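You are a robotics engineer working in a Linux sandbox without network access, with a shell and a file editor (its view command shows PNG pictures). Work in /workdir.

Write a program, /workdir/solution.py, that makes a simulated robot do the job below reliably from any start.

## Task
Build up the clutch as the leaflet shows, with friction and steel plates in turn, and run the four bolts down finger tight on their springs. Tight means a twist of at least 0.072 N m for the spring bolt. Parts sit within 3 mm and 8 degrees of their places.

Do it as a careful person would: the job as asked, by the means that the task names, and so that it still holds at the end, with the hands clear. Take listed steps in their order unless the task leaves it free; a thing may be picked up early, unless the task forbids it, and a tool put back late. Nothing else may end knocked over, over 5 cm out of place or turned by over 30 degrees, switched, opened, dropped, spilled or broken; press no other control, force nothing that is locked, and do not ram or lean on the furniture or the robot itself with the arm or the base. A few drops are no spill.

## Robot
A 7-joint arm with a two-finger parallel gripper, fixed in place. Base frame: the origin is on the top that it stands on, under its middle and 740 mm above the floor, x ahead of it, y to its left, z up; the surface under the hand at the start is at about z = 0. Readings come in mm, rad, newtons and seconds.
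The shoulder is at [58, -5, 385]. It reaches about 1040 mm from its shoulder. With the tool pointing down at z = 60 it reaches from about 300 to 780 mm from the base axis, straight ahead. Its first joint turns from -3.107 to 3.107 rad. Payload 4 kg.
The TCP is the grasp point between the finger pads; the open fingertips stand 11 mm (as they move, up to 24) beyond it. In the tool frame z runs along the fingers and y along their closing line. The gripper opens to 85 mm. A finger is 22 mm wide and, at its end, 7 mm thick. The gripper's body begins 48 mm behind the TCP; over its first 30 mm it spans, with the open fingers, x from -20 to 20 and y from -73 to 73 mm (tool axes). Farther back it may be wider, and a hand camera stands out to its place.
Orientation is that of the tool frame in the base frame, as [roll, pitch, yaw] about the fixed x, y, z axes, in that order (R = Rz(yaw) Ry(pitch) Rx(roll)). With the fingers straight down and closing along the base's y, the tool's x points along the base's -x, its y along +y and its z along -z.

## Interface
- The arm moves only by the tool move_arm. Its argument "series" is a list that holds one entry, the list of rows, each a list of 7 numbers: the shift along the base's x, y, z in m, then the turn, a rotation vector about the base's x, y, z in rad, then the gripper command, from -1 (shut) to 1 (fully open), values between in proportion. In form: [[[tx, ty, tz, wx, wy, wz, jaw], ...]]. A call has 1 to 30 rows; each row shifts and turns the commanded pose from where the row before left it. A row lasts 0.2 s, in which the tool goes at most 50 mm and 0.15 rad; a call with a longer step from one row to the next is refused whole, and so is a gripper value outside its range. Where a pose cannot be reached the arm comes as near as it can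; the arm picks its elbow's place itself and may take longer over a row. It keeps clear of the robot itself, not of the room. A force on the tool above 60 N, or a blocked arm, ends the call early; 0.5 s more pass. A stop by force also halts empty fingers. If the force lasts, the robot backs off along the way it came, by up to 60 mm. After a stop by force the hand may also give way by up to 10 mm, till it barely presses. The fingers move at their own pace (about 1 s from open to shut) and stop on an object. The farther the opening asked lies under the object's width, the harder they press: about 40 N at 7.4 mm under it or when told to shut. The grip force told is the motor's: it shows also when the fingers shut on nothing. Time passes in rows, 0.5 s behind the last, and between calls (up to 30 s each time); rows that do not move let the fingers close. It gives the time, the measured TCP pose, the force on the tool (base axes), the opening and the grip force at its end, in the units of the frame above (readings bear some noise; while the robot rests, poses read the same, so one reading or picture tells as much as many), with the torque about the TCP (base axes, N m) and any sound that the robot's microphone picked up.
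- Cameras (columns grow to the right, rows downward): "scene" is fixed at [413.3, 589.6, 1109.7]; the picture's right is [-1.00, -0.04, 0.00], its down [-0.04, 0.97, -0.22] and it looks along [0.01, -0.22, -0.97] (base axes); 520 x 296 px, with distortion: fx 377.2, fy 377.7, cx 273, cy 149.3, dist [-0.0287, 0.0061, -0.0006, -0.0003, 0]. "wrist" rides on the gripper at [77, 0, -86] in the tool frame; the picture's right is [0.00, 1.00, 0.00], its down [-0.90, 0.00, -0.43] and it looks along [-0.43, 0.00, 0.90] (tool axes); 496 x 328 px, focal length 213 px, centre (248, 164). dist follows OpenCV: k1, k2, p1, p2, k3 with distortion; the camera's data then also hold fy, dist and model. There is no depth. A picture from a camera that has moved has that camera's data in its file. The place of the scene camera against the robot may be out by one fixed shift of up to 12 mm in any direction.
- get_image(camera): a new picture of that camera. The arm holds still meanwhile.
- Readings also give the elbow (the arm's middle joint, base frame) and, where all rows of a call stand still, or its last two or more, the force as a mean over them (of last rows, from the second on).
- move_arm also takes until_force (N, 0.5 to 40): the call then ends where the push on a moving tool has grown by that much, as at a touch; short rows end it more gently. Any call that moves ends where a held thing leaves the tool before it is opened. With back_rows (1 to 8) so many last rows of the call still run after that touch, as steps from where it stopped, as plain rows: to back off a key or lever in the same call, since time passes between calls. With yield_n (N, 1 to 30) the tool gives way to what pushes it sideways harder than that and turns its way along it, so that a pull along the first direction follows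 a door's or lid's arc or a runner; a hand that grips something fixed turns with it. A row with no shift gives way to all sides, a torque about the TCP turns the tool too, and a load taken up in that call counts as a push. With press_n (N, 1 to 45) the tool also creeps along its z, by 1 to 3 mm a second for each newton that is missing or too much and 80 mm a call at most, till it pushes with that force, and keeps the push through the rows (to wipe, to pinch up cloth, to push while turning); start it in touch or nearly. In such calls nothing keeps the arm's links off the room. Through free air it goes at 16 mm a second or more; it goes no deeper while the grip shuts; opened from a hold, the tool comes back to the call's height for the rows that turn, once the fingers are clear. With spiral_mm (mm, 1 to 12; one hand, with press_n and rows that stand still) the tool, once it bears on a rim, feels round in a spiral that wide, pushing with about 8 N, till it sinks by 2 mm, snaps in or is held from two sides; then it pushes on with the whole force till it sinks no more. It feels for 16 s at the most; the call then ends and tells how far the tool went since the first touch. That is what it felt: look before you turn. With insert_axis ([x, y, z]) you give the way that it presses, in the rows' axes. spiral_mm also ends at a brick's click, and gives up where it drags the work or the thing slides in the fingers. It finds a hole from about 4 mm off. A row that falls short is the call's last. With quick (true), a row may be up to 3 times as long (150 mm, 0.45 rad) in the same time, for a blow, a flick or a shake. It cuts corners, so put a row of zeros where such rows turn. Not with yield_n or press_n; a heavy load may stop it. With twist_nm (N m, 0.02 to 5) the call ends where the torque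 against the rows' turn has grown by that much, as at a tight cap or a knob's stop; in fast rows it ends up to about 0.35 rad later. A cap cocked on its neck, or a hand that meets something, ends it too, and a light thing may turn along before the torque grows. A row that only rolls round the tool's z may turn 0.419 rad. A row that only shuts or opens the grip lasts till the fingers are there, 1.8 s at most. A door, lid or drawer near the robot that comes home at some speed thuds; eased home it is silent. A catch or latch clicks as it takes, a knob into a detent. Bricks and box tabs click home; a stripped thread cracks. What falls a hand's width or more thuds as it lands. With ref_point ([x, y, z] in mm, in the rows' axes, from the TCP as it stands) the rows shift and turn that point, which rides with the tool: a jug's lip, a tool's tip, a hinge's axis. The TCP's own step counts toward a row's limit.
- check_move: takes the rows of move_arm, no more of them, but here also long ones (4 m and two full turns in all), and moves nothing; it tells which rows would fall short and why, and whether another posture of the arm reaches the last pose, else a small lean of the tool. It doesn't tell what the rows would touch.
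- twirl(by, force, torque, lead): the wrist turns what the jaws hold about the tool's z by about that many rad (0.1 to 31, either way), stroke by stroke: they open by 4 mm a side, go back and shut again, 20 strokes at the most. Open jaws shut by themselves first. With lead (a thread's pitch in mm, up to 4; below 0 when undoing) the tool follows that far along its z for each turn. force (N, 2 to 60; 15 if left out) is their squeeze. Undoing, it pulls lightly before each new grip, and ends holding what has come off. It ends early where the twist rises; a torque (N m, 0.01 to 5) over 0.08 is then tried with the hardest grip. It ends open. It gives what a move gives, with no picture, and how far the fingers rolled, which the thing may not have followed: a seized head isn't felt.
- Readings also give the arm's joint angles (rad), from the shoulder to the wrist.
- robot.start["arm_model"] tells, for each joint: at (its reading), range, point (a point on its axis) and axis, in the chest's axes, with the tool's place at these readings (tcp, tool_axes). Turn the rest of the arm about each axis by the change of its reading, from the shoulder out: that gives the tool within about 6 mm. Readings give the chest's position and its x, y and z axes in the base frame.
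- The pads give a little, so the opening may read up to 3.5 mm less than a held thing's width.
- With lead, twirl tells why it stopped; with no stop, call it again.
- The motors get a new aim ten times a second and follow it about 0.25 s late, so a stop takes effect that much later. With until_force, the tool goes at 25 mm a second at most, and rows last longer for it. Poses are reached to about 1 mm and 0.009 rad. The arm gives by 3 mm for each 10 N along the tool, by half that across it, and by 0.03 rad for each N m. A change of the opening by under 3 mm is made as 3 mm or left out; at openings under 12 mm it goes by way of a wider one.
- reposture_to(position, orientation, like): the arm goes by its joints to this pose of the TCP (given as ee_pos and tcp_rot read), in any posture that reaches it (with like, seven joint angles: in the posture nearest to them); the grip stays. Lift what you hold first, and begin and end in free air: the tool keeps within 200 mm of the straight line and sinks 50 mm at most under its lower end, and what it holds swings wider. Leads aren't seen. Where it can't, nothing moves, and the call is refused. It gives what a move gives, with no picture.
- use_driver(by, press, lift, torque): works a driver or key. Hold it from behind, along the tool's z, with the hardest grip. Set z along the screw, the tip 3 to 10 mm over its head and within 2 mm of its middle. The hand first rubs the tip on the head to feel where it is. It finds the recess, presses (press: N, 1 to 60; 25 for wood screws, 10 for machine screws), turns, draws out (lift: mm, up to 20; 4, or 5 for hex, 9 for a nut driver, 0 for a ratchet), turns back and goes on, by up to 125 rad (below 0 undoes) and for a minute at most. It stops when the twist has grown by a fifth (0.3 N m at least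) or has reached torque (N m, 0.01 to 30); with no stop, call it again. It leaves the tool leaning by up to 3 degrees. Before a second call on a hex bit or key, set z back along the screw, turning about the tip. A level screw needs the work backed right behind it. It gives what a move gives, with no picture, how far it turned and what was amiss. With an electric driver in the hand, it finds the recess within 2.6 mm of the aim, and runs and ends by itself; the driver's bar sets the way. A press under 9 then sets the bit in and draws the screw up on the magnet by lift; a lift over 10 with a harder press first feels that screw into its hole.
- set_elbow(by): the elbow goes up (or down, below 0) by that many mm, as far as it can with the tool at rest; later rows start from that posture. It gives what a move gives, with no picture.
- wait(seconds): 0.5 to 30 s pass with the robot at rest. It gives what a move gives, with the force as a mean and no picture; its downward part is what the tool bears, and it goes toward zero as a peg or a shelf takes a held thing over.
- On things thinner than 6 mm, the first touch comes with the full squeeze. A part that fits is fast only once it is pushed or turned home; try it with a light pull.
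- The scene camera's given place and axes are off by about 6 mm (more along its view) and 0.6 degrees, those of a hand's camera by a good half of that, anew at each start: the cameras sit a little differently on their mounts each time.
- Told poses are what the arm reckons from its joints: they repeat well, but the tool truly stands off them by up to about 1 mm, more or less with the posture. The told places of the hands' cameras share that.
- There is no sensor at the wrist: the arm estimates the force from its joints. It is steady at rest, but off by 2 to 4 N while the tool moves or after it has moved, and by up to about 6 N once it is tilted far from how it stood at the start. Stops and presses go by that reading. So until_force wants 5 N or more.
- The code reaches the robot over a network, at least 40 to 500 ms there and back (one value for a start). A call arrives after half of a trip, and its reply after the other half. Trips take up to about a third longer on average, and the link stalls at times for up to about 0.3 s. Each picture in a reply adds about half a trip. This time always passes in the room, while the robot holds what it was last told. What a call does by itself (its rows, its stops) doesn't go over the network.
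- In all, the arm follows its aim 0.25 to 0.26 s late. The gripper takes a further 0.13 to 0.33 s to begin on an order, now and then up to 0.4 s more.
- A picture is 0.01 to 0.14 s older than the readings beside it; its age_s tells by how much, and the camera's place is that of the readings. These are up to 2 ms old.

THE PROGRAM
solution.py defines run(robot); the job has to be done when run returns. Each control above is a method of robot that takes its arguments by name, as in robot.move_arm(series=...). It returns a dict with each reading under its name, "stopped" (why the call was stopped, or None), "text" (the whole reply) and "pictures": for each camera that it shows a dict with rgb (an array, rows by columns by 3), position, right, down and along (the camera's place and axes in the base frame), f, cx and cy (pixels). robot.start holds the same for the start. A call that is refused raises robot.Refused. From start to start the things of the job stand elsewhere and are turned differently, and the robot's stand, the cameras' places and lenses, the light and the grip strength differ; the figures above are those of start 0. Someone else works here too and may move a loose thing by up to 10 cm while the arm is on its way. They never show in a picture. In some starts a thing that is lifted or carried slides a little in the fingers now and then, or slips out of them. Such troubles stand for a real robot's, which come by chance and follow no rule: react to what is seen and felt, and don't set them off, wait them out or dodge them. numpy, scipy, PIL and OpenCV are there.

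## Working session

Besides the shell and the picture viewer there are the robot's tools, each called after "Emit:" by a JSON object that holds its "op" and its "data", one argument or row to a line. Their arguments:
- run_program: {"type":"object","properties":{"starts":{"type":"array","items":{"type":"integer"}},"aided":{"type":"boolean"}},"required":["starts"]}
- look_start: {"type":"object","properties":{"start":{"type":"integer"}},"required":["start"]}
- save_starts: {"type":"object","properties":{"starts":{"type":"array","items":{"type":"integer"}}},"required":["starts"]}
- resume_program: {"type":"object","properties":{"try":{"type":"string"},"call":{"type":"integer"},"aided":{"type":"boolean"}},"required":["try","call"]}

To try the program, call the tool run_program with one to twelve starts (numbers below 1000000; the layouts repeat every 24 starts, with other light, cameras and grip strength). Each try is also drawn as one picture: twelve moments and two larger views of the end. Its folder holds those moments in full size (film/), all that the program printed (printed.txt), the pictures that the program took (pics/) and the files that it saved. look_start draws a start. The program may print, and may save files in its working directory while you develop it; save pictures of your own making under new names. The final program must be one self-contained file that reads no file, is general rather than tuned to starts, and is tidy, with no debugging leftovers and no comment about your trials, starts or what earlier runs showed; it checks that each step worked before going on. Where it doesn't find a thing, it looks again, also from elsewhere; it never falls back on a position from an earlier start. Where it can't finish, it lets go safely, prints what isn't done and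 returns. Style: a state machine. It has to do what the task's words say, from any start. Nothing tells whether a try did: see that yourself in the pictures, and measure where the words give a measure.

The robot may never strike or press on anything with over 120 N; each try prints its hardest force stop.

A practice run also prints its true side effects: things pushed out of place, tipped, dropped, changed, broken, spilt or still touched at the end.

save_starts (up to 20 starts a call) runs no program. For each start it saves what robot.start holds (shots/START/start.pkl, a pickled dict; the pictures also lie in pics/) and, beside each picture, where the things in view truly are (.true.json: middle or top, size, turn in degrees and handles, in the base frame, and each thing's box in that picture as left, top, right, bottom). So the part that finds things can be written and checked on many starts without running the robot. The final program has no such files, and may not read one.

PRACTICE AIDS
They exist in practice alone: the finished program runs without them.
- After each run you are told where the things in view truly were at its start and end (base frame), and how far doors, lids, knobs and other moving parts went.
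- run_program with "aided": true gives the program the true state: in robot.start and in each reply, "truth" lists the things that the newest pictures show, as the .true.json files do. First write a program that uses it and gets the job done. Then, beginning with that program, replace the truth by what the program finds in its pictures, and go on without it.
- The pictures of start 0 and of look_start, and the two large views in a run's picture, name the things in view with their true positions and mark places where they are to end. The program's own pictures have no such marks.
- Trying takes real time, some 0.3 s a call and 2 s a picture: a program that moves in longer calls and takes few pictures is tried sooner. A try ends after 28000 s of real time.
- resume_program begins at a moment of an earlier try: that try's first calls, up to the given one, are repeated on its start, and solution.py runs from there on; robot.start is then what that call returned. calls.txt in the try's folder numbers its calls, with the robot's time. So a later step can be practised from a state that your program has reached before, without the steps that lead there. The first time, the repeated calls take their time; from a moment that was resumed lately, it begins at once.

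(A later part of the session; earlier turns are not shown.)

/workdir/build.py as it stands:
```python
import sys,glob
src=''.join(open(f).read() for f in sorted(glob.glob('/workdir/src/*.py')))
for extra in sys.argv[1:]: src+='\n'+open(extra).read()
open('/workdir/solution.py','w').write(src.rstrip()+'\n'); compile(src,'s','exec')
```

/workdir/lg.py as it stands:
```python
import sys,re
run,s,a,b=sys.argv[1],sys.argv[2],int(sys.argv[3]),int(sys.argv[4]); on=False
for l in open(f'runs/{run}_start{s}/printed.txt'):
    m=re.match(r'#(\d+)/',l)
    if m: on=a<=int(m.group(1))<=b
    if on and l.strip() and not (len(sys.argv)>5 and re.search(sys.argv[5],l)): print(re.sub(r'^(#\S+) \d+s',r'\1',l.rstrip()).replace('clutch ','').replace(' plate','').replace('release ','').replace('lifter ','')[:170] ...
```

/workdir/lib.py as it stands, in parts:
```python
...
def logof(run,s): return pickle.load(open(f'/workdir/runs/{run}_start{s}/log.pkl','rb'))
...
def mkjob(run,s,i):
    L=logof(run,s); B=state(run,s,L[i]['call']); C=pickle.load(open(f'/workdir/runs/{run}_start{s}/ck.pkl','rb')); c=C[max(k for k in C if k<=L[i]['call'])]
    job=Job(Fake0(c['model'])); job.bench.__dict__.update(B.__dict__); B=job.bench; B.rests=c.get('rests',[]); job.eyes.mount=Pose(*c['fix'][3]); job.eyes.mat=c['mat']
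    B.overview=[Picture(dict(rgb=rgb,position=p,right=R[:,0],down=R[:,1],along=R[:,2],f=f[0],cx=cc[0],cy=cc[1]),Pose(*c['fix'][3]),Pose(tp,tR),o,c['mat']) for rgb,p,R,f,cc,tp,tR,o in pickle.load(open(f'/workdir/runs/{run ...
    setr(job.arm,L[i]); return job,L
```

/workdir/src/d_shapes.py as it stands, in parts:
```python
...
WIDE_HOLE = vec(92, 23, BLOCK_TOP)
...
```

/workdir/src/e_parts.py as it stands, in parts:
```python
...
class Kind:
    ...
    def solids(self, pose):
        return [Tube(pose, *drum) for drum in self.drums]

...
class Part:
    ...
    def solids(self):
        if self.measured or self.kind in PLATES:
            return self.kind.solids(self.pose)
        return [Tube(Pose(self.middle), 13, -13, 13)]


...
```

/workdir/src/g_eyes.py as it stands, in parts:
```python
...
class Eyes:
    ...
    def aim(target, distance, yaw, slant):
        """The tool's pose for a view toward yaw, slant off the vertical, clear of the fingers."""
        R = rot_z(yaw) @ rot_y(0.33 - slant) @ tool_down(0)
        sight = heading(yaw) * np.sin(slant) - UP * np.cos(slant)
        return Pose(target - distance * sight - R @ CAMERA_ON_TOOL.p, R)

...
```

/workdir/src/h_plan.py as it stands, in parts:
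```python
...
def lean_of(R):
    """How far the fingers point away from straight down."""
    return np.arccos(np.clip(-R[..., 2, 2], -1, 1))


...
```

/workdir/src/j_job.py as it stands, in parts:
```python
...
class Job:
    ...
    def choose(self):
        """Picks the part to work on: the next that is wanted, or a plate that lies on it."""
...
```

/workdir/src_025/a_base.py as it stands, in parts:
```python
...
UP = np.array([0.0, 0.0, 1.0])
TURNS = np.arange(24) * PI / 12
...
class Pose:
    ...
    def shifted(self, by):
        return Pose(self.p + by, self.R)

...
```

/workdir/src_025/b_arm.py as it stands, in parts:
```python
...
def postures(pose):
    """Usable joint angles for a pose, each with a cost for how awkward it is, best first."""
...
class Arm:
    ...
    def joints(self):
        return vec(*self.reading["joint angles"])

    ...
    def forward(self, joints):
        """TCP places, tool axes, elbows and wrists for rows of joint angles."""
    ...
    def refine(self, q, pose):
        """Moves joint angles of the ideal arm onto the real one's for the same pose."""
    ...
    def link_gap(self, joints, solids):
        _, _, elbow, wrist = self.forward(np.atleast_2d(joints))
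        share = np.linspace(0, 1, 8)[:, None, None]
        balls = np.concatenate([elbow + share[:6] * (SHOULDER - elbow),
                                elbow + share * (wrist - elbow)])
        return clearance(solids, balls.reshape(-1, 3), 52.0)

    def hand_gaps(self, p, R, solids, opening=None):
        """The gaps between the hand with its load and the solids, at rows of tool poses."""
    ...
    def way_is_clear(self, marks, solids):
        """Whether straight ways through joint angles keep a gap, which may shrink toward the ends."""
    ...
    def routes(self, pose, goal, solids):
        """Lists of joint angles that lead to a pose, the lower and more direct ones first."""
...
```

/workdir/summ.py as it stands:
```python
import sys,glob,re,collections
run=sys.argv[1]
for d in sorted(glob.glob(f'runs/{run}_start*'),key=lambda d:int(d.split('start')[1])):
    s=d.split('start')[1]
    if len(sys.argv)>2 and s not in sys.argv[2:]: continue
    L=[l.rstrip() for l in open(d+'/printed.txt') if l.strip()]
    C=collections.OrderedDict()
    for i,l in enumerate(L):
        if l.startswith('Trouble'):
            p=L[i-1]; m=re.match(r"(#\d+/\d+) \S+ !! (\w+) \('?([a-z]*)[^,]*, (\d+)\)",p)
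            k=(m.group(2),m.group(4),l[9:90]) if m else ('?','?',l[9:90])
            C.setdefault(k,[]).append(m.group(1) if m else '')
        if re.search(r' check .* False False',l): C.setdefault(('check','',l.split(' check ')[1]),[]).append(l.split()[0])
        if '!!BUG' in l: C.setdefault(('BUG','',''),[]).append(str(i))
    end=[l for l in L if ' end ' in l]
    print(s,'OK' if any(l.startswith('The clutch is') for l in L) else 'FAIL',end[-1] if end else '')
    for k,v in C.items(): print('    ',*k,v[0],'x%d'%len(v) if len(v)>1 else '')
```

```bash
cd /workdir && python build.py devbase.py dev3.py && tail -3 solution.py
```

```text
    job=restore(robot,*RESUME) if RESUME else Job(robot); ARM[0]=job.arm; JOB.append(job)
    job.run(job.choose if RESUME else job.learn); note('end',len(job.bench.fitted()),'cpu',_time.process_time())
JOB=[]
```

Emit:
{"op": "run_program", "data": {
  "starts": [120,121,122,123,124,125,126,127,128,129,130,131],
  "aided": true
}}

```text
start 120: the program ran to its end; ended at 2223 s after 896 calls; force stops 0; side effects: none; picture: runs/026_start120/film.png
truly, at the start (base frame, mm): friction plate middle [780.0, 346.0, 14.0], turned -158.0 degrees; steel plate middle [193.0, 429.0, 13.0], turned -176.0 degrees; friction plate middle [624.0, 348.0, 14.0], turned -158.0 degrees; steel plate middle [46.0, 447.0, 18.0], turned -155.0 degrees; friction plate middle [778.0, 190.0, 14.0], turned -158.0 degrees; steel plate middle [173.0, 274.0, 13.0], turned -132.0 degrees; friction plate middle [622.0, 192.0, 14.0], turned -158.0 degrees; clutch pressure plate middle [18.0, 405.0, 21.0], turned 125.0 degrees; release bearing middle [292.0, 399.0, 24.0], turned -175.0 degrees; clutch spring middle [475.0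, 414.0, 34.0], turned -175.0 degrees; clutch spring middle [429.0, 410.0, 34.0], turned -175.0 degrees; clutch spring middle [383.0, 406.0, 34.0], turned -175.0 degrees; clutch spring middle [338.0, 402.0, 34.0], turned -175.0 degrees; spring bolt middle [581.0, 543.0, 10.0], turned -14.0 degrees; spring bolt middle [402.0, 103.0, 10.0], turned -148.0 degrees; spring bolt middle [347.0, 136.0, 10.0], turned -103.0 degrees
truly, at the end (base frame, mm): friction plate middle [390.0, 230.0, 57.0], turned -90.0 degrees; clutch pressure plate middle [390.0, 230.0, 67.0], turned 90.0 degrees; release bearing middle [390.0, 229.0, 76.0], turned 153.0 degrees; lifter pin middle [390.0, 230.0, 79.0], turned -102.0 degrees; spring bolt middle [410.0, 210.0, 88.0], turned -29.0 degrees; spring bolt middle [370.0, 250.0, 88.0], turned -63.0 degrees; spring bolt middle [370.0, 210.0, 88.0], turned 154.0 degrees; spring bolt middle [410.0, 250.0, 89.0], turned -111.0 degrees; clutch leaflet middle [355.0, -23.0, 133.0], turned 179.0 degrees; spring block middle [385.0, 383.0, 14.0], turned -175.0 degrees; steel plate rest middle [109.0, 361.0, 6.0], turned 173.0 degrees; friction plate rest middle [701.0, 269.0, 6.0], turned 179.0 degrees

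start 121: the program ran to its end; ended at 958 s after 499 calls; force stops 0; side effects: none; picture: runs/026_start121/film.png
truly, at the start (base frame, mm): friction plate middle [178.0, 837.0, 14.0], turned -86.0 degrees; steel plate middle [192.0, 232.0, 13.0], turned -77.0 degrees; friction plate middle [128.0, 689.0, 14.0], turned -86.0 degrees; steel plate middle [199.0, 84.0, 13.0], turned -55.0 degrees; friction plate middle [326.0, 788.0, 14.0], turned -86.0 degrees; steel plate middle [348.0, 239.0, 13.0], turned -33.0 degrees; friction plate middle [276.0, 640.0, 14.0], turned -86.0 degrees; clutch pressure plate middle [287.0, 39.0, 22.0], turned 68.0 degrees; release bearing middle [140.0, 340.0, 24.0], turned -89.0 degrees; lifter pin middle [424.0, 521.0, 12.0], turned 126.0 degrees; clutch spring middle [135.0, 524.0, 34.0], turned -89.0 degrees; clutch spring middle [136.0, 478.0, 34.0], turned -89.0 degrees; clutch spring middle [137.0, 432.0, 34.0], turned -89.0 degrees; clutch spring middle [138.0, 386.0, 34.0], turned -89.0 degrees; spring bolt middle [407.0, 350.0, 10.0], turned 151.0 degrees; spring bolt middle [309.0, 553.0, 10.0], turned -161.0 degrees
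truly, at the end (base frame, mm): friction plate middle [320.0, 440.0, 57.0], turned -179.0 degrees; clutch pressure plate middle [320.0, 441.0, 67.0], turned 90.0 degrees; release bearing middle [319.0, 441.0, 76.0], turned -76.0 degrees; clutch spring middle [340.0, 460.0, 77.0], turned -79.0 degrees; spring bolt middle [53.0, 402.0, 10.0], turned 55.0 degrees; spring block middle [160.0, 433.0, 14.0], turned -89.0 degrees; steel plate rest middle [273.0, 162.0, 6.0], turned -88.0 degrees; clutch leaflet middle [577.0, 430.0, 133.0], turned -90.0 degrees

start 122: the program ran to its end; ended at 3284 s after 1600 calls; force stops 0; side effects: none; picture: runs/026_start122/film.png
truly, at the start (base frame, mm): friction plate middle [739.0, -232.0, 14.0], turned -161.0 degrees; steel plate middle [112.0, -230.0, 13.0], turned -165.0 degrees; friction plate middle [583.0, -222.0, 14.0], turned -161.0 degrees; steel plate middle [-36.0, -239.0, 13.0], turned -143.0 degrees; friction plate middle [728.0, -388.0, 14.0], turned -161.0 degrees; steel plate middle [122.0, -385.0, 13.0], turned -121.0 degrees; friction plate middle [572.0, -377.0, 14.0], turned -161.0 degrees; clutch pressure plate middle [44.0, -480.0, 9.0], turned -3.0 degrees; release bearing middle [248.0, -147.0, 24.0], turned -180.0 degrees; lifter pin middle [359.0, -48.0, 12.0], turned 50.0 degrees; clutch spring middle [432.0, -147.0, 34.0], turned 180.0 degrees; clutch spring middle [386.0, -147.0, 34.0], turned 180.0 degrees; clutch spring middle [340.0, -147.0, 34.0], turned 180.0 degrees; clutch spring middle [294.0, -147.0, 34.0], turned 180.0 degrees; spring bolt middle [450.0, -356.0, 10.0], turned 133.0 degrees; spring bolt middle [254.0, -71.0, 10.0], turned 86.0 degrees
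truly, at the end (base frame, mm): friction plate middle [340.0, -320.0, 57.0], turned 89.0 degrees; clutch pressure plate middle [340.0, -320.0, 67.0], turned 90.0 degrees; release bearing middle [340.0, -320.0, 76.0], turned -168.0 degrees; lifter pin middle [340.0, -320.0, 79.0], turned 83.0 degrees; spring bolt middle [360.0, -300.0, 89.0], turned -141.0 degrees; spring bolt middle [320.0, -340.0, 88.0], turned 111.0 degrees; spring bolt middle [320.0, -300.0, 88.0], turned 144.0 degrees; spring bolt middle [360.0, -340.0, 88.0], turned 139.0 degrees; clutch leaflet middle [340.0, -574.0, 133.0], turned 180.0 degrees; spring block middle [340.0, -170.0, 14.0], turned 180.0 degrees; friction plate rest middle [656.0, -305.0, 6.0], turned 176.0 degrees

start 123: the program ran to its end; ended at 2508 s after 952 calls; force stops 0; side effects: none; picture: runs/026_start123/film.png
truly, at the start (base frame, mm): friction plate middle [766.0, 378.0, 14.0], turned -120.0 degrees; steel plate middle [317.0, -40.0, 13.0], turned -129.0 degrees; friction plate middle [641.0, 284.0, 14.0], turned -120.0 degrees; steel plate middle [204.0, -136.0, 13.0], turned -107.0 degrees; friction plate middle [860.0, 253.0, 14.0], turned -120.0 degrees; steel plate middle [418.0, -159.0, 13.0], turned -85.0 degrees; friction plate middle [735.0, 159.0, 14.0], turned -120.0 degrees; clutch pressure plate middle [384.0, -120.0, 23.0], turned -95.0 degrees; release bearing middle [350.0, 71.0, 24.0], turned -135.0 degrees; lifter pin middle [344.0, 239.0, 12.0], turned 134.0 degrees; clutch spring middle [480.0, 202.0, 34.0], turned -135.0 degrees; clutch spring middle [448.0, 169.0, 34.0], turned -135.0 degrees; clutch spring middle [415.0, 136.0, 34.0], turned -135.0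 degrees; clutch spring middle [383.0, 104.0, 34.0], turned -135.0 degrees; spring bolt middle [607.0, -93.0, 10.0], turned -39.0 degrees; spring bolt middle [554.0, 127.0, 10.0], turned 157.0 degrees
truly, at the end (base frame, mm): friction plate middle [537.0, 14.0, 57.0], turned -90.0 degrees; clutch pressure plate middle [537.0, 14.0, 67.0], turned -45.0 degrees; release bearing middle [537.0, 14.0, 76.0], turned -123.0 degrees; lifter pin middle [537.0, 14.0, 79.0], turned 119.0 degrees; spring bolt middle [537.0, 42.0, 89.0], turned 45.0 degrees; spring bolt middle [537.0, -14.0, 88.0], turned 48.0 degrees; spring bolt middle [509.0, 14.0, 88.0], turned 60.0 degrees; spring bolt middle [565.0, 14.0, 88.0], turned 87.0 degrees; spring block middle [431.0, 120.0, 14.0], turned -135.0 degrees; clutch leaflet middle [661.0, -220.0, 133.0], turned -136.0 degrees; steel plate rest middle [311.0, -147.0, 6.0], turned -140.0 degrees; friction plate rest middle [751.0, 268.0, 6.0], turned -143.0 degrees

start 124: the program ran to its end; ended at 2519 s after 888 calls; force stops 0; side effects: none; picture: runs/026_start124/film.png
truly, at the start (base frame, mm): friction plate middle [241.0, 811.0, 14.0], turned -87.0 degrees; steel plate middle [263.0, 162.0, 13.0], turned -73.0 degrees; friction plate middle [189.0, 664.0, 14.0], turned -87.0 degrees; steel plate middle [278.0, 15.0, 13.0], turned -51.0 degrees; friction plate middle [388.0, 759.0, 14.0], turned -87.0 degrees; steel plate middle [418.0, 178.0, 13.0], turned -29.0 degrees; friction plate middle [336.0, 612.0, 14.0], turned -87.0 degrees; clutch pressure plate middle [311.0, 100.0, 23.0], turned 87.0 degrees; release bearing middle [206.0, 279.0, 24.0], turned -89.0 degrees; lifter pin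 middle [348.0, 321.0, 20.0], turned -169.0 degrees; clutch spring middle [201.0, 463.0, 34.0], turned -89.0 degrees; clutch spring middle [202.0, 417.0, 34.0], turned -89.0 degrees; clutch spring middle [203.0, 371.0, 34.0], turned -89.0 degrees; clutch spring middle [205.0, 325.0, 34.0], turned -89.0 degrees; spring bolt middle [497.0, 370.0, 10.0], turned 8.0 degrees; spring bolt middle [404.0, 505.0, 10.0], turned 123.0 degrees
truly, at the end (base frame, mm): friction plate middle [370.0, 390.0, 57.0], turned -45.0 degrees; clutch pressure plate middle [370.0, 390.0, 67.0], turned 179.0 degrees; release bearing middle [370.0, 390.0, 76.0], turned -94.0 degrees; lifter pin middle [370.0, 391.0, 79.0], turned 26.0 degrees; spring bolt middle [350.0, 370.0, 88.0], turned -61.0 degrees; spring bolt middle [350.0, 410.0, 89.0], turned -11.0 degrees; spring bolt middle [390.0, 370.0, 89.0], turned -131.0 degrees; spring bolt middle [390.0, 410.0, 88.0], turned -86.0 degrees; spring block middle [226.0, 372.0, 14.0], turned -89.0 degrees; clutch leaflet middle [626.0, 377.0, 133.0], turned -89.0 degrees; steel plate rest middle [348.0, 96.0, 6.0], turned -84.0 degrees; friction plate rest middle [288.0, 712.0, 6.0], turned -109.0 degrees

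start 125: the program ran to its end; ended at 1901 s after 821 calls; force stops 0; side effects: none; picture: runs/026_start125/film.png
truly, at the start (base frame, mm): friction plate middle [257.0, 839.0, 14.0], turned -84.0 degrees; steel plate middle [218.0, 199.0, 13.0], turned -69.0 degrees; friction plate middle [213.0, 689.0, 14.0], turned -84.0 degrees; steel plate middle [243.0, 53.0, 13.0], turned -47.0 degrees; friction plate middle [407.0, 794.0, 14.0], turned -84.0 degrees; steel plate middle [372.0, 225.0, 13.0], turned -25.0 degrees; friction plate middle [362.0, 645.0, 14.0], turned -84.0 degrees; clutch pressure plate middle [387.0, 124.0, 22.0], turned 135.0 degrees; release bearing middle [197.0, 348.0, 24.0], turned -90.0 degrees; clutch spring middle [197.0, 532.0, 34.0], turned -90.0 degrees; clutch spring middle [197.0, 486.0, 34.0], turned -90.0 degrees; clutch spring middle [197.0, 440.0, 34.0], turned -90.0 degrees; clutch spring middle [197.0, 394.0, 34.0], turned -90.0 degrees; spring bolt middle [86.0, 568.0, 10.0], turned 45.0 degrees; spring bolt middle [66.0, 458.0, 10.0], turned 157.0 degrees; spring bolt middle [302.0, 339.0, 10.0], turned -163.0 degrees
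truly, at the end (base frame, mm): friction plate middle [370.0, 440.0, 57.0], turned 180.0 degrees; clutch pressure plate middle [370.0, 440.0, 67.0], turned -90.0 degrees; release bearing middle [370.0, 440.0, 76.0], turned -90.0 degrees; clutch spring middle [389.0, 460.0, 77.0], turned -75.0 degrees; clutch spring middle [350.0, 420.0, 77.0], turned -134.0 degrees; spring bolt middle [86.0, 568.0, 10.0], turned 45.0 degrees; spring bolt middle [242.0, 348.0, 18.0], turned -18.0 degrees; spring bolt middle [390.0, 420.0, 88.0], turned -100.0 degrees; spring bolt middle [350.0, 460.0, 89.0], turned -39.0 degrees; spring block middle [220.0, 440.0, 13.0], turned -90.0 degrees; steel plate rest middle [308.0, 139.0, 6.0], turned -80.0 degrees; clutch leaflet middle [614.0, 470.0, 133.0], turned -92.0 degrees

start 126: the program ran to its end; ended at 1494 s after 625 calls; force stops 0; side effects: none; picture: runs/026_start126/film.png
truly, at the start (base frame, mm): friction plate middle [259.0, 813.0, 14.0], turned -71.0 degrees; steel plate middle [190.0, 215.0, 13.0], turned -71.0 degrees; friction plate middle [250.0, 657.0, 14.0], turned -71.0 degrees; steel plate middle [211.0, 68.0, 13.0], turned -49.0 degrees; friction plate middle [414.0, 804.0, 14.0], turned -71.0 degrees; steel plate middle [344.0, 237.0, 13.0], turned -27.0 degrees; friction plate middle [406.0, 648.0, 14.0], turned -71.0 degrees; clutch pressure plate middle [455.0, 78.0, 9.0], turned -22.0 degrees; release bearing middle [197.0, 348.0, 24.0], turned -90.0 degrees; lifter pin middle [157.0, 415.0, 12.0], turned 117.0 degrees; clutch spring middle [197.0, 532.0, 34.0], turned -90.0 degrees; clutch spring middle [197.0, 486.0, 34.0], turned -90.0 degrees; clutch spring middle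 [197.0, 440.0, 34.0], turned -90.0 degrees; clutch spring middle [197.0, 394.0, 34.0], turned -90.0 degrees; spring bolt middle [109.0, 573.0, 10.0], turned -171.0 degrees; spring bolt middle [93.0, 382.0, 10.0], turned -159.0 degrees
truly, at the end (base frame, mm): friction plate middle [370.0, 440.0, 57.0], turned -135.0 degrees; clutch pressure plate middle [370.0, 439.0, 67.0], turned 0.0 degrees; release bearing middle [369.0, 439.0, 76.0], turned -59.0 degrees; lifter pin middle [369.0, 439.0, 79.0], turned 118.0 degrees; clutch spring middle [390.0, 459.0, 77.0], turned -77.0 degrees; clutch spring middle [390.0, 420.0, 77.0], turned -45.0 degrees; clutch spring middle [350.0, 420.0, 77.0], turned -135.0 degrees; spring bolt middle [245.0, 347.0, 19.0], turned 16.0 degrees; spring bolt middle [93.0, 382.0, 10.0], turned -159.0 degrees; spring bolt middle [350.0, 460.0, 89.0], turned -105.0 degrees; spring bolt middle [49.0, 376.0, 10.0], turned -170.0 degrees; spring block middle [220.0, 440.0, 14.0], turned -90.0 degrees; steel plate rest middle [278.0, 152.0, 6.0], turned -82.0 degrees; clutch leaflet middle [621.0, 463.0, 133.0], turned -89.0 degrees

start 127: the program ran to its end; ended at 2331 s after 994 calls; force stops 0; side effects: none; picture: runs/026_start127/film.png
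truly, at the start (base frame, mm): friction plate middle [16.0, 259.0, 14.0], turned 12.0 degrees; steel plate middle [644.0, 174.0, 13.0], turned 17.0 degrees; friction plate middle [170.0, 232.0, 14.0], turned 12.0 degrees; steel plate middle [791.0, 189.0, 13.0], turned 39.0 degrees; friction plate middle [43.0, 413.0, 14.0], turned 12.0 degrees; steel plate middle [628.0, 329.0, 13.0], turned 61.0 degrees; friction plate middle [197.0, 385.0, 14.0], turned 12.0 degrees; clutch pressure plate middle [656.0, 257.0, 23.0], turned 121.0 degrees; release bearing middle [502.0, 197.0, 24.0], turned 0.0 degrees; lifter pin middle [318.0, 286.0, 12.0], turned 161.0 degrees; clutch spring middle [318.0, 197.0, 34.0], turned 0.0 degrees; clutch spring middle [364.0, 197.0, 34.0], turned 0.0 degrees; clutch spring middle [410.0, 197.0, 34.0], turned 0.0 degrees; clutch spring middle [456.0, 197.0, 34.0], turned 0.0 degrees; spring bolt middle [303.0, 139.0, 10.0], turned -114.0 degrees; spring bolt middle [519.0, 341.0, 10.0], turned 147.0 degrees
truly, at the end (base frame, mm): friction plate middle [410.0, 370.0, 57.0], turned 0.0 degrees; clutch pressure plate middle [410.0, 370.0, 67.0], turned 90.0 degrees; release bearing middle [410.0, 369.0, 76.0], turned 60.0 degrees; lifter pin middle [410.0, 369.0, 79.0], turned 174.0 degrees; spring bolt middle [430.0, 350.0, 88.0], turned 173.0 degrees; spring bolt middle [390.0, 350.0, 89.0], turned -169.0 degrees; spring bolt middle [390.0, 390.0, 88.0], turned 131.0 degrees; spring bolt middle [430.0, 390.0, 88.0], turned 80.0 degrees; spring block middle [410.0, 220.0, 14.0], turned 0.0 degrees; clutch leaflet middle [410.0, 624.0, 133.0], turned 0.0 degrees; steel plate rest middle [710.0, 258.0, 6.0], turned 6.0 degrees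; friction plate rest middle [110.0, 331.0, 6.0], turned -12.0 degrees

start 128: the program ran to its end; ended at 2338 s after 951 calls; force stops 0; side effects: none; picture: runs/026_start128/film.png
truly, at the start (base frame, mm): friction plate middle [206.0, 200.0, 14.0], turned -43.0 degrees; steel plate middle [554.0, -321.0, 13.0], turned -34.0 degrees; friction plate middle [270.0, 58.0, 14.0], turned -43.0 degrees; steel plate middle [660.0, -425.0, 13.0], turned -12.0 degrees; friction plate middle [348.0, 265.0, 14.0], turned -43.0 degrees; steel plate middle [664.0, -209.0, 13.0], turned 10.0 degrees; friction plate middle [412.0, 123.0, 14.0], turned -43.0 degrees; clutch pressure plate middle [660.0, -441.0, 23.0], turned 52.0 degrees; release bearing middle [494.0, -216.0, 24.0], turned -45.0 degrees; lifter pin middle [336.0, -222.0, 12.0], turned -52.0 degrees; clutch spring middle [364.0, -86.0, 34.0], turned -45.0 degrees; clutch spring middle [397.0, -118.0, 34.0], turned -45.0 degrees; clutch spring middle [429.0, -151.0, 34.0], turned -45.0 degrees; clutch spring middle [462.0, -183.0, 34.0], turned -45.0 degrees; spring bolt middle [623.0, 67.0, 10.0], turned -30.0 degrees; spring bolt middle [292.0, -130.0, 10.0], turned -157.0 degrees
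truly, at the end (base frame, mm): friction plate middle [552.0, -28.0, 57.0], turned -45.0 degrees; clutch pressure plate middle [551.0, -28.0, 67.0], turned 45.0 degrees; release bearing middle [551.0, -27.0, 76.0], turned 14.0 degrees; lifter pin middle [551.0, -27.0, 79.0], turned -7.0 degrees; spring bolt middle [524.0, -28.0, 89.0], turned 176.0 degrees; spring bolt middle [580.0, -28.0, 88.0], turned 62.0 degrees; spring bolt middle [552.0, 0.0, 88.0], turned 122.0 degrees; spring bolt middle [552.0, -56.0, 88.0], turned 105.0 degrees; spring block middle [445.0, -134.0, 14.0], turned -45.0 degrees; clutch leaflet middle [731.0, 151.0, 133.0], turned -45.0 degrees; steel plate rest middle [662.0, -317.0, 6.0], turned -45.0 degrees; friction plate rest middle [308.0, 167.0, 6.0], turned -67.0 degrees

start 129: the program ran to its end; ended at 2284 s after 986 calls; force stops 0; side effects: none; picture: runs/026_start129/film.png
truly, at the start (base frame, mm): friction plate middle [131.0, 292.0, 14.0], turned -35.0 degrees; steel plate middle [506.0, -204.0, 13.0], turned -39.0 degrees; friction plate middle [214.0, 160.0, 14.0], turned -35.0 degrees; steel plate middle [602.0, -316.0, 13.0], turned -17.0 degrees; friction plate middle [263.0, 375.0, 14.0], turned -35.0 degrees; steel plate middle [625.0, -103.0, 13.0], turned 5.0 degrees; friction plate middle [346.0, 243.0, 14.0], turned -35.0 degrees; clutch pressure plate middle [547.0, -216.0, 23.0], turned 145.0 degrees; release bearing middle [424.0, -150.0, 24.0], turned -43.0 degrees; lifter pin middle [266.0, -79.0, 12.0], turned -97.0 degrees; clutch spring middle [290.0, -24.0, 34.0], turned -43.0 degrees; clutch spring middle [324.0, -56.0, 34.0], turned -43.0 degrees; clutch spring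 middle [357.0, -87.0, 34.0], turned -43.0 degrees; clutch spring middle [391.0, -119.0, 34.0], turned -43.0 degrees; spring bolt middle [374.0, -211.0, 10.0], turned 5.0 degrees; spring bolt middle [201.0, -112.0, 10.0], turned -147.0 degrees
truly, at the end (base frame, mm): friction plate middle [480.0, 42.0, 57.0], turned -45.0 degrees; clutch pressure plate middle [481.0, 43.0, 67.0], turned -135.0 degrees; release bearing middle [480.0, 43.0, 76.0], turned -58.0 degrees; lifter pin middle [480.0, 43.0, 79.0], turned -100.0 degrees; clutch spring middle [509.0, 42.0, 76.0], turned -32.0 degrees; clutch spring middle [453.0, 42.0, 77.0], turned 3.0 degrees; clutch spring middle [481.0, 15.0, 76.0], turned -103.0 degrees; spring bolt middle [481.0, 14.0, 88.0], turned -177.0 degrees; spring bolt middle [481.0, 70.0, 88.0], turned -172.0 degrees; spring bolt middle [453.0, 42.0, 89.0], turned 128.0 degrees; spring bolt middle [509.0, 42.0, 88.0], turned 132.0 degrees; spring block middle [373.0, -70.0, 14.0], turned -43.0 degrees; clutch leaflet middle [690.0, 202.0, 133.0], turned -45.0 degrees; steel plate rest middle [614.0, -210.0, 6.0], turned -50.0 degrees; friction plate rest middle [237.0, 271.0, 6.0], turned -59.0 degrees

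start 130: the program ran to its end; ended at 2439 s after 1026 calls; force stops 0; side effects: none; picture: runs/026_start130/film.png
truly, at the start (base frame, mm): friction plate middle [291.0, 693.0, 14.0], turned -73.0 degrees; steel plate middle [265.0, 82.0, 13.0], turned -81.0 degrees; friction plate middle [276.0, 537.0, 14.0], turned -73.0 degrees; steel plate middle [260.0, -66.0, 19.0], turned -60.0 degrees; friction plate middle [446.0, 678.0, 14.0], turned -73.0 degrees; steel plate middle [421.0, 77.0, 13.0], turned -37.0 degrees; friction plate middle [431.0, 522.0, 14.0], turned -73.0 degrees; clutch pressure plate middle [306.0, -73.0, 20.0], turned -50.0 degrees; release bearing middle [197.0, 198.0, 24.0], turned -90.0 degrees; lifter pin middle [479.0, 314.0, 12.0], turned 166.0 degrees; clutch spring middle [197.0, 382.0, 34.0], turned -90.0 degrees; clutch spring middle [197.0, 336.0, 34.0], turned -90.0 degrees; clutch spring middle [197.0, 290.0, 34.0], turned -90.0 degrees; clutch spring middle [197.0, 244.0, 34.0], turned -90.0 degrees; spring bolt middle [112.0, 249.0, 10.0], turned -34.0 degrees; spring bolt middle [85.0, 378.0, 10.0], turned -91.0 degrees
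truly, at the end (base frame, mm): friction plate middle [370.0, 290.0, 57.0], turned -180.0 degrees; clutch pressure plate middle [370.0, 290.0, 67.0], turned 0.0 degrees; release bearing middle [370.0, 290.0, 76.0], turned -167.0 degrees; lifter pin middle [370.0, 290.0, 79.0], turned -80.0 degrees; clutch spring middle [350.0, 271.0, 77.0], turned -104.0 degrees; spring bolt middle [350.0, 270.0, 88.0], turned -122.0 degrees; spring bolt middle [390.0, 270.0, 88.0], turned -126.0 degrees; spring bolt middle [390.0, 310.0, 88.0], turned -57.0 degrees; spring bolt middle [350.0, 310.0, 89.0], turned 11.0 degrees; clutch leaflet middle [625.0, 306.0, 133.0], turned -90.0 degrees; spring block middle [221.0, 290.0, 14.0], turned -89.0 degrees; steel plate rest middle [340.0, 5.0, 6.0], turned -92.0 degrees; friction plate rest middle [361.0, 607.0, 6.0], turned -96.0 degrees

start 131: the program ran to its end; ended at 2264 s after 874 calls; force stops 0; side effects: none; picture: runs/026_start131/film.png
truly, at the start (base frame, mm): friction plate middle [345.0, -760.0, 14.0], turned 110.0 degrees; steel plate middle [416.0, -187.0, 13.0], turned 96.0 degrees; friction plate middle [353.0, -604.0, 14.0], turned 110.0 degrees; steel plate middle [429.0, -40.0, 13.0], turned 118.0 degrees; friction plate middle [189.0, -753.0, 14.0], turned 110.0 degrees; steel plate middle [260.0, -173.0, 13.0], turned 140.0 degrees; friction plate middle [197.0, -597.0, 14.0], turned 110.0 degrees; clutch pressure plate middle [393.0, 53.0, 17.0], turned -86.0 degrees; release bearing middle [403.0, -298.0, 24.0], turned 90.0 degrees; lifter pin middle [524.0, -430.0, 12.0], turned -171.0 degrees; clutch spring middle [403.0, -482.0, 34.0], turned 90.0 degrees; clutch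 spring middle [403.0, -436.0, 34.0], turned 90.0 degrees; clutch spring middle [403.0, -390.0, 34.0], turned 90.0 degrees; clutch spring middle [403.0, -344.0, 34.0], turned 90.0 degrees; spring bolt middle [529.0, -389.0, 10.0], turned -5.0 degrees; spring bolt middle [492.0, -573.0, 10.0], turned -139.0 degrees
truly, at the end (base frame, mm): friction plate middle [230.0, -390.0, 57.0], turned 179.0 degrees; clutch pressure plate middle [230.0, -390.0, 67.0], turned 90.0 degrees; release bearing middle [230.0, -390.0, 76.0], turned 77.0 degrees; lifter pin middle [230.0, -390.0, 79.0], turned -156.0 degrees; spring bolt middle [210.0, -370.0, 89.0], turned -128.0 degrees; spring bolt middle [249.0, -410.0, 89.0], turned -60.0 degrees; spring bolt middle [210.0, -410.0, 88.0], turned -96.0 degrees; spring bolt middle [249.0, -370.0, 88.0], turned 119.0 degrees; clutch leaflet middle [-30.0, -390.0, 133.0], turned 89.0 degrees; spring block middle [380.0, -390.0, 14.0], turned 90.0 degrees; friction plate rest middle [271.0, -678.0, 6.0], turned 87.0 degrees; steel plate rest middle [345.0, -106.0, 6.0], turned 85.0 degrees
```

```bash
cd /workdir && python summ.py 026
```

```text
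120 OK #896/205 2222s end 18 cpu 97.48
121 FAIL #499/124 958s end 14 cpu 362.41
     inspect 14 no view of a place #495/124 x39
122 OK #1600/353 3284s end 18 cpu 193.30
     inspect 9 the lifter pin is not where it was thought to be #284/79 x3
     pick 9 the lifter pin was not gripped as planned #307/87 x2
     pick 9 the lifter pin is not seen where it was #360/103 
     inspect 14 no view of a place #703/175 
     inspect 15 the bolt is not where it was thought to be #772/189 
     pick 15 the fingers met something beside the bolt #797/198 x2
     pick 15 the bolt is not seen where it was #827/208 
     pick 15 the bolt was not gripped as planned #1227/286 
123 OK #952/213 2508s end 18 cpu 118.95
     pick 7 the pressure plate is not seen where it was #253/68 
     put 16 the bolt has slid in the fingers #769/179 
124 OK #888/197 2519s end 18 cpu 107.44
     put 9 no clear way to a pose #318/83 
125 FAIL #821/176 1901s end 16 cpu 371.46
     pick 5 the steel plate has slid in the fingers and is put back #215/55 
     inspect 15 no view of a place #695/156 x3
     inspect 16 no view of a place #817/176 x37
126 FAIL #625/144 1494s end 15 cpu 383.67
     pick 5 the steel plate has slid in the fingers and is put back #189/51 
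     inspect 15 no view of a place #621/144 x37
127 OK #994/215 2330s end 18 cpu 112.82
     put 0 no clear way to a pose #68/20 x3
     put 0 the friction plate is not seen in the fingers #73/21 x2
     put 6 no clear way to a pose #269/69 
     put 6 the friction plate is not seen in the fingers #274/70 x2
     put 15 the bolt's thread has not caught #723/166 
128 OK #951/208 2337s end 18 cpu 101.10
129 OK #986/220 2284s end 18 cpu 120.35
     put 7 the pressure plate cannot be put on the basket as it is held #255/69 x3
     pick 9 the lifter pin is not seen where it was #324/86 
     inspect 9 the lifter pin is not where it was thought to be #334/90 
     put 17 the bolt's thread has not caught #951/212 
130 OK #1026/224 2439s end 18 cpu 119.19
     pick 14 the bolt is not seen where it was #531/132 
131 OK #874/201 2264s end 18 cpu 102.56
     pick 5 the steel plate has slid in the fingers and is put back #174/51 
     put 17 the part slipped out of the fingers #836/193 
```

```bash
cd /workdir && python lg.py 026 121 478 499 | head -22; cat > t40.py <<'E'
exec(open('lib.py').read())
import re
for s in (121,125,126):
    C=pickle.load(open(f'runs/026_start{s}/ck.pkl','rb')); L=logof('026',s)
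    print(s,np.round(L[-1]['q'],2),L[-1]['tool'][0].round(),L[-1]['tag'])
E
python t40.py; tail -8 runs/026_start121/calls.txt | cut -c1-300; grep -c . runs/026_start121/calls.txt
```

```text
#488/124 hold bolt 2 0.79 0.79 [0.2 0.0 0.1 | 0.0 0.0 0.0] 18.70
#488/124 drift 0.83 [0.4 0.8 0.2 | 0.0 0.0 -0.0]
#491/124 down True [0.2 0.2 3.4 | -0.0 -0.0 -0.2] [0.9 2.0 0.1]
#492/124 spiral [-4.4 -0.1 -1.7 | 0.3 0.6 -0.1] [0.9 2.1 -0.2] stopped in row 2: it sank and bears again, or is held from two sides; the commanded pose is now the measure
#495/124 !! inspect ('bolt', 14) tcp [-104.3 118.2 69.5] w 84.70
Trouble: no view of a place
#496/124 !! inspect ('bolt', 14) tcp [-104.8 117.9 115.3] w 84.70
Trouble: no view of a place
#497/124 !! inspect ('bolt', 14) tcp [-105.0 118.0 160.4] w 84.70
Trouble: no view of a place
#498/124 !! inspect ('bolt', 14) tcp [-104.4 117.8 204.7] w 84.70
Trouble: no view of a place
#498/124 !! inspect ('bolt', 14) tcp [-104.4 117.8 204.7] w 84.70
Trouble: no view of a place
#498/124 !! inspect ('bolt', 14) tcp [-104.4 117.8 204.7] w 84.70
Trouble: no view of a place
#498/124 !! inspect ('bolt', 14) tcp [-104.4 117.8 204.7] w 84.70
Trouble: no view of a place
#498/124 !! inspect ('bolt', 14) tcp [-104.4 117.8 204.7] w 84.70
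Trouble: no view of a place
#498/124 !! inspect ('bolt', 14) tcp [-104.4 117.8 204.7] w 84.70
Trouble: no view of a place
121 [-0.04  1.69 -1.25  1.66 -2.43 -1.12  1.63] [206. 336.  71.] ('put', 'bolt', 14)
125 [-0.18  1.66 -1.21  1.69 -2.47 -0.96  1.58] [260. 340.  72.] ('put', 'bolt', 16)
126 [-0.05  1.79 -1.37  1.44 -2.41 -1.35  1.7 ] [263. 343.  70.] ('put', 'bolt', 15)
491 898.0 s move_arm
492 899.4 s move_arm
493 900.4 s move_arm
494 902.4 s move_arm
495 909.7 s move_arm
496 917.8 s move_arm
497 926.5 s move_arm
498 957.7 s move_arm
498
```

```bash
cd /workdir && cat > t41.py <<'E'
exec(open('lib.py').read())
for s in (121,125,126):
    L=logof('026',s); i=len(L)-1; job,L=mkjob('026',s,i); arm=job.arm; B=job.bench; B.headroom=24
    print(s,'prev q',[np.round(l['q'],1).tolist() for l in L[-3:]])
    sol=arm.solids(); print(' postures here',[(round(c,2),np.round(q,1).tolist()) for c,q in postures(arm.pose)][:4])
    p,R,e,w=arm.forward(arm.joints[None]); print(' elbow',e.round(),'wrist',w.round(),'link',arm.link_gap(arm.joints,sol), 'lean',np.degrees(lean_of(R)))
    for up in (0,135):
        pose=arm.pose.shifted(up*UP); q=arm.refine(arm.joints,pose); arm.reading['ee_pos']=pose.p; arm.reading['joint angles']=q; arm.reading['grip_width']=85
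        goalp=job.eyes.aim(B.block(WIDE_HOLE),165,0.3,0.5); best=arm.choose(goalp,sol,q)
        for y in TURNS:
            if best: break
            goalp=job.eyes.aim(B.block(WIDE_HOLE),165,y,0.5); best=arm.choose(goalp,sol,q)
        goal=arm.refine(best[1],goalp); print(' q',q.round(1),'goal',goal.round(1))
        out=[]
        for route in arm.routes(goalp,goal,sol):
            marks=[q]+route; path=np.vstack([np.linspace(a,b,30) for a,b in zip(marks,marks[1:])]); p,R,_,_=arm.forward(path)
            out.append('%d:%d/%d%s'%(len(route),arm.hand_gaps(p,R,sol).min(),arm.link_gap(path,sol),'*' if arm.way_is_clear(marks,sol) else ''))
        print('  ',' '.join(out))
E
python t41.py; grep -h REFUSED runs/026_start12[156]/printed.txt | tail -8 | cut -c1-220; python lg.py 026 121 470 490 | head
```

```text
121 prev q [[1.6, 0.9, -0.5, 2.0, -1.9, -0.7, 0.6], [1.6, 0.9, -0.5, 2.0, -1.9, -0.7, 0.7], [-0.0, 1.7, -1.2, 1.7, -2.4, -1.1, 1.6]]
 postures here [(np.float64(0.07), [0.6, 1.2, 0.0, 1.7, -0.7, 1.2, -0.2]), (np.float64(0.39), [0.4, 1.2, -0.4, 1.7, -0.4, 1.0, -0.5]), (np.float64(0.45), [0.9, 1.2, 0.4, 1.7, -1.0, 1.4, -0.0]), (np.float64(0.7), [0.2, 1.3, -0.7, 1.7, -0.0, 0.9, -0.9])]
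 elbow [[478. -24. 342.]] wrist [[449. 276. 253.]] link 48.630712444818656 lean [54.00652928]
 q [-0.   1.7 -1.3  1.7 -2.4 -1.1  1.6] goal [ 1.3  0.7 -0.   2.2  0.9  0.2  1.3]
   1:-66/48 2:-62/48 2:-90/48 3:-90/48 4:-90/48 2:-51/48 2:-92/48 3:-92/48 4:-92/48 2:-41/48 2:-91/48 3:-91/48 4:-91/48 2:-37/48 2:-92/48 3:-92/48 4:-92/48 2:-41/48 2:-116/48 3:-116/48 4:-116/48 2:-36/48 2:-137/48 3:-137/48 4:-137/48
 q [-0.1  1.5 -1.4  1.7 -2.6 -1.2  1.5] goal [ 1.3  0.7 -0.   2.2  0.9  0.2  1.3]
   1:-20/68 2:-19/68 2:-76/68 3:-76/68 4:-76/68 2:-14/68 2:-76/68 3:-76/68 4:-76/68 2:-12/68 2:-76/68 3:-76/68 4:-76/68 2:-15/68 2:-86/68 3:-86/68 4:-86/68 2:-5/68 2:-101/68 3:-101/68 4:-101/68 2:4/68 2:-115/68 3:-115/68 4:-115/68
125 prev q [[1.6, 0.9, -0.4, 2.2, -1.6, -0.6, 0.5], [1.5, 0.9, -0.5, 2.2, -1.7, -0.6, 0.6], [-0.2, 1.7, -1.2, 1.7, -2.5, -1.0, 1.6]]
 postures here [(np.float64(0.09), [0.5, 1.2, 0.0, 1.7, -0.9, 1.1, -0.3]), (np.float64(0.4), [0.2, 1.2, -0.4, 1.7, -0.5, 0.9, -0.5]), (np.float64(0.46), [0.7, 1.2, 0.4, 1.7, -1.1, 1.4, -0.1]), (np.float64(0.71), [0.0, 1.3, -0.7, 1.7, -0.1, 0.8, -0.9])]
 elbow [[472. -83. 355.]] wrist [[477. 215. 254.]] link 51.60992396319129 lean [53.97519971]
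 q [-0.2  1.7 -1.2  1.7 -2.5 -1.   1.6] goal [ 1.2  0.7 -0.   2.1  0.7  0.2  1.6]
   1:-66/51 2:-61/51 2:-29/51 3:-29/51 4:-29/51 2:-51/51 2:-31/51 3:-31/51 4:-31/51 2:-40/51 2:-73/51 3:-73/51 4:-73/51 2:-38/51 2:-72/51 3:-72/51 4:-72/51 2:-41/51 2:-96/51 3:-96/51 4:-96/51 2:-41/51 2:-117/51 3:-117/51 4:-117/51
 q [-0.2  1.4 -1.4  1.8 -2.6 -1.1  1.5] goal [ 1.2  0.7 -0.   2.1  0.7  0.2  1.6]
   1:-19/71 2:-15/71 2:22/71 3:22/71 4:22/71 2:-16/71 2:22/71 3:22/71 4:22/71 2:-15/71 2:22/71 3:22/71 4:22/71 2:-4/71 2:-68/71 3:-68/71 4:-68/71 2:2/71 2:-82/71 3:-82/71 4:-82/71 2:3/71 2:-97/71 3:-97/71 4:-97/71
126 prev q [[1.6, 0.9, -0.5, 1.9, -1.9, -0.7, 0.7], [1.5, 0.9, -0.5, 1.9, -1.9, -0.7, 0.7], [-0.0, 1.8, -1.4, 1.4, -2.4, -1.3, 1.7]]
 postures here [(np.float64(0.07), [0.5, 1.2, -0.0, 1.5, -0.7, 1.3, -0.3]), (np.float64(0.39), [0.3, 1.3, -0.4, 1.5, -0.4, 1.2, -0.6]), (np.float64(0.44), [0.7, 1.3, 0.4, 1.5, -0.9, 1.5, -0.1]), (np.float64(0.7), [0.2, 1.4, -0.7, 1.5, -0.0, 1.1, -0.8])]
 elbow [[471. -31. 298.]] wrist [[515. 274. 235.]] link 38.61700971085206 lean [57.78321139]
 q [-0.   1.8 -1.4  1.4 -2.4 -1.3  1.7] goal [ 1.2  0.7 -0.   2.1  0.7  0.2  1.6]
   1:-74/38 2:-69/38 2:-113/38 3:-113/38 4:-113/38 2:-59/38 2:-102/38 3:-102/38 4:-102/38 2:-49/38 2:-108/38 3:-108/38 4:-108/38 2:-39/38 2:-116/38 3:-116/38 4:-116/38 2:-37/38 2:-127/38 3:-127/38 4:-127/38 2:-36/38 2:-144/38 3:-144/38 4:-144/38
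 q [-0.1  1.6 -1.5  1.5 -2.6 -1.4  1.5] goal [ 1.2  0.7 -0.   2.1  0.7  0.2  1.6]
   1:-33/57 2:-27/57 2:-101/57 3:-101/57 4:-101/57 2:-13/57 2:-101/57 3:-101/57 4:-101/57 2:-14/57 2:-101/57 3:-101/57 4:-101/57 2:-11/57 2:-104/57 3:-104/57 4:-104/57 2:-2/57 2:-112/57 3:-112/57 4:-112/57 2:-2/57 2:-124/57 3:-124/57 4:-124/57
#566 REFUSED [1.01, 0.8, -0.24, 2.0, 1.16, 0.09, 0.07] [0.45, 0.8, 0.0, 2.24, 1.75, -0.81, -0.15] [228.0, 477.0, 100.0] [250.0, 338.0, 150.0] True  it found no way there; nothing moved
#651 REFUSED [1.24, 0.72, 0.02, 2.29, -1.23, -0.36, 0.3] [1.23, 0.87, 0.0, 1.69, -0.33, 0.93, -0.46] [291.0, 338.0, 110.0] [118.0, 404.0, 110.0] True  it found no way there; nothing moved
#679 REFUSED [1.58, 0.68, -0.06, 2.18, -2.02, -0.29, 1.05] [1.05, 0.81, 0.0, 1.97, -1.35, 0.46, 0.28] [104.0, 397.0, 110.0] [186.0, 489.0, 110.0] True  it found no way there; nothing moved
#799 REFUSED [1.5, 0.77, -0.52, 2.14, -1.83, -0.62, 0.73] [1.17, 0.82, 0.0, 1.96, -1.35, 0.46, 0.14] [16.0, 393.0, 110.0] [130.0, 504.0, 110.0] True  it found no way there; nothing moved
#25 REFUSED [1.42, 0.96, -0.02, 0.68, -0.05, 1.54, 2.1] [1.55, 0.42, 0.0, 1.71, -0.08, 1.05, 2.03] [132.0, 641.0, 296.0] [44.0, 429.0, 296.0] False  it found no way there; nothing moved
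#458 REFUSED [1.0, 0.66, -0.02, 1.87, 0.11, 0.68, 0.62] [1.09, 0.68, 0.01, 1.99, 2.08, -0.05, -1.03] [295.0, 348.0, 150.0] [299.0, 483.0, 150.0] True  it found no way there; nothing moved
#496 REFUSED [1.0, 0.71, -0.23, 1.88, 1.2, 0.16, 0.04] [0.45, 0.65, 0.0, 2.22, 1.9, -0.85, -0.36] [294.0, 533.0, 169.0] [251.0, 338.0, 200.0] True  it found no way there; nothing moved
#606 REFUSED [1.53, 0.74, -0.5, 1.91, -2.21, -0.76, 0.98] [1.02, 0.91, -0.26, 1.72, -1.42, 0.32, 0.29] [5.0, 447.0, 150.0] [151.0, 633.0, 146.0] True  it found no way there; nothing moved
#470/122 hover bolt 0.86 [0.2 0.8 0.0 | 0.0 -0.0 -0.3]
#473/122 grip 18.70 19.00 [0.0 0.2 0.0 | 0.1 -0.1 -0.0]
#476/123 hold bolt 2 0.73 0.76 [-4.6 -0.7 6.0 | -0.0 8.1 0.0] 18.70
#478 REFUSED [1.58, 0.74, -0.57, 1.95, -2.14, -0.78, 0.89] [1.11, 0.86, -0.27, 1.85, -1.43, 0.24, 0.29] [-34.0, 426.0, 150.0] [97.0, 586.0, 134.0] True  it found no way t
#488/124 hold bolt 2 0.79 0.79 [0.2 0.0 0.1 | 0.0 0.0 0.0] 18.70
#488/124 drift 0.83 [0.4 0.8 0.2 | 0.0 0.0 -0.0]
```

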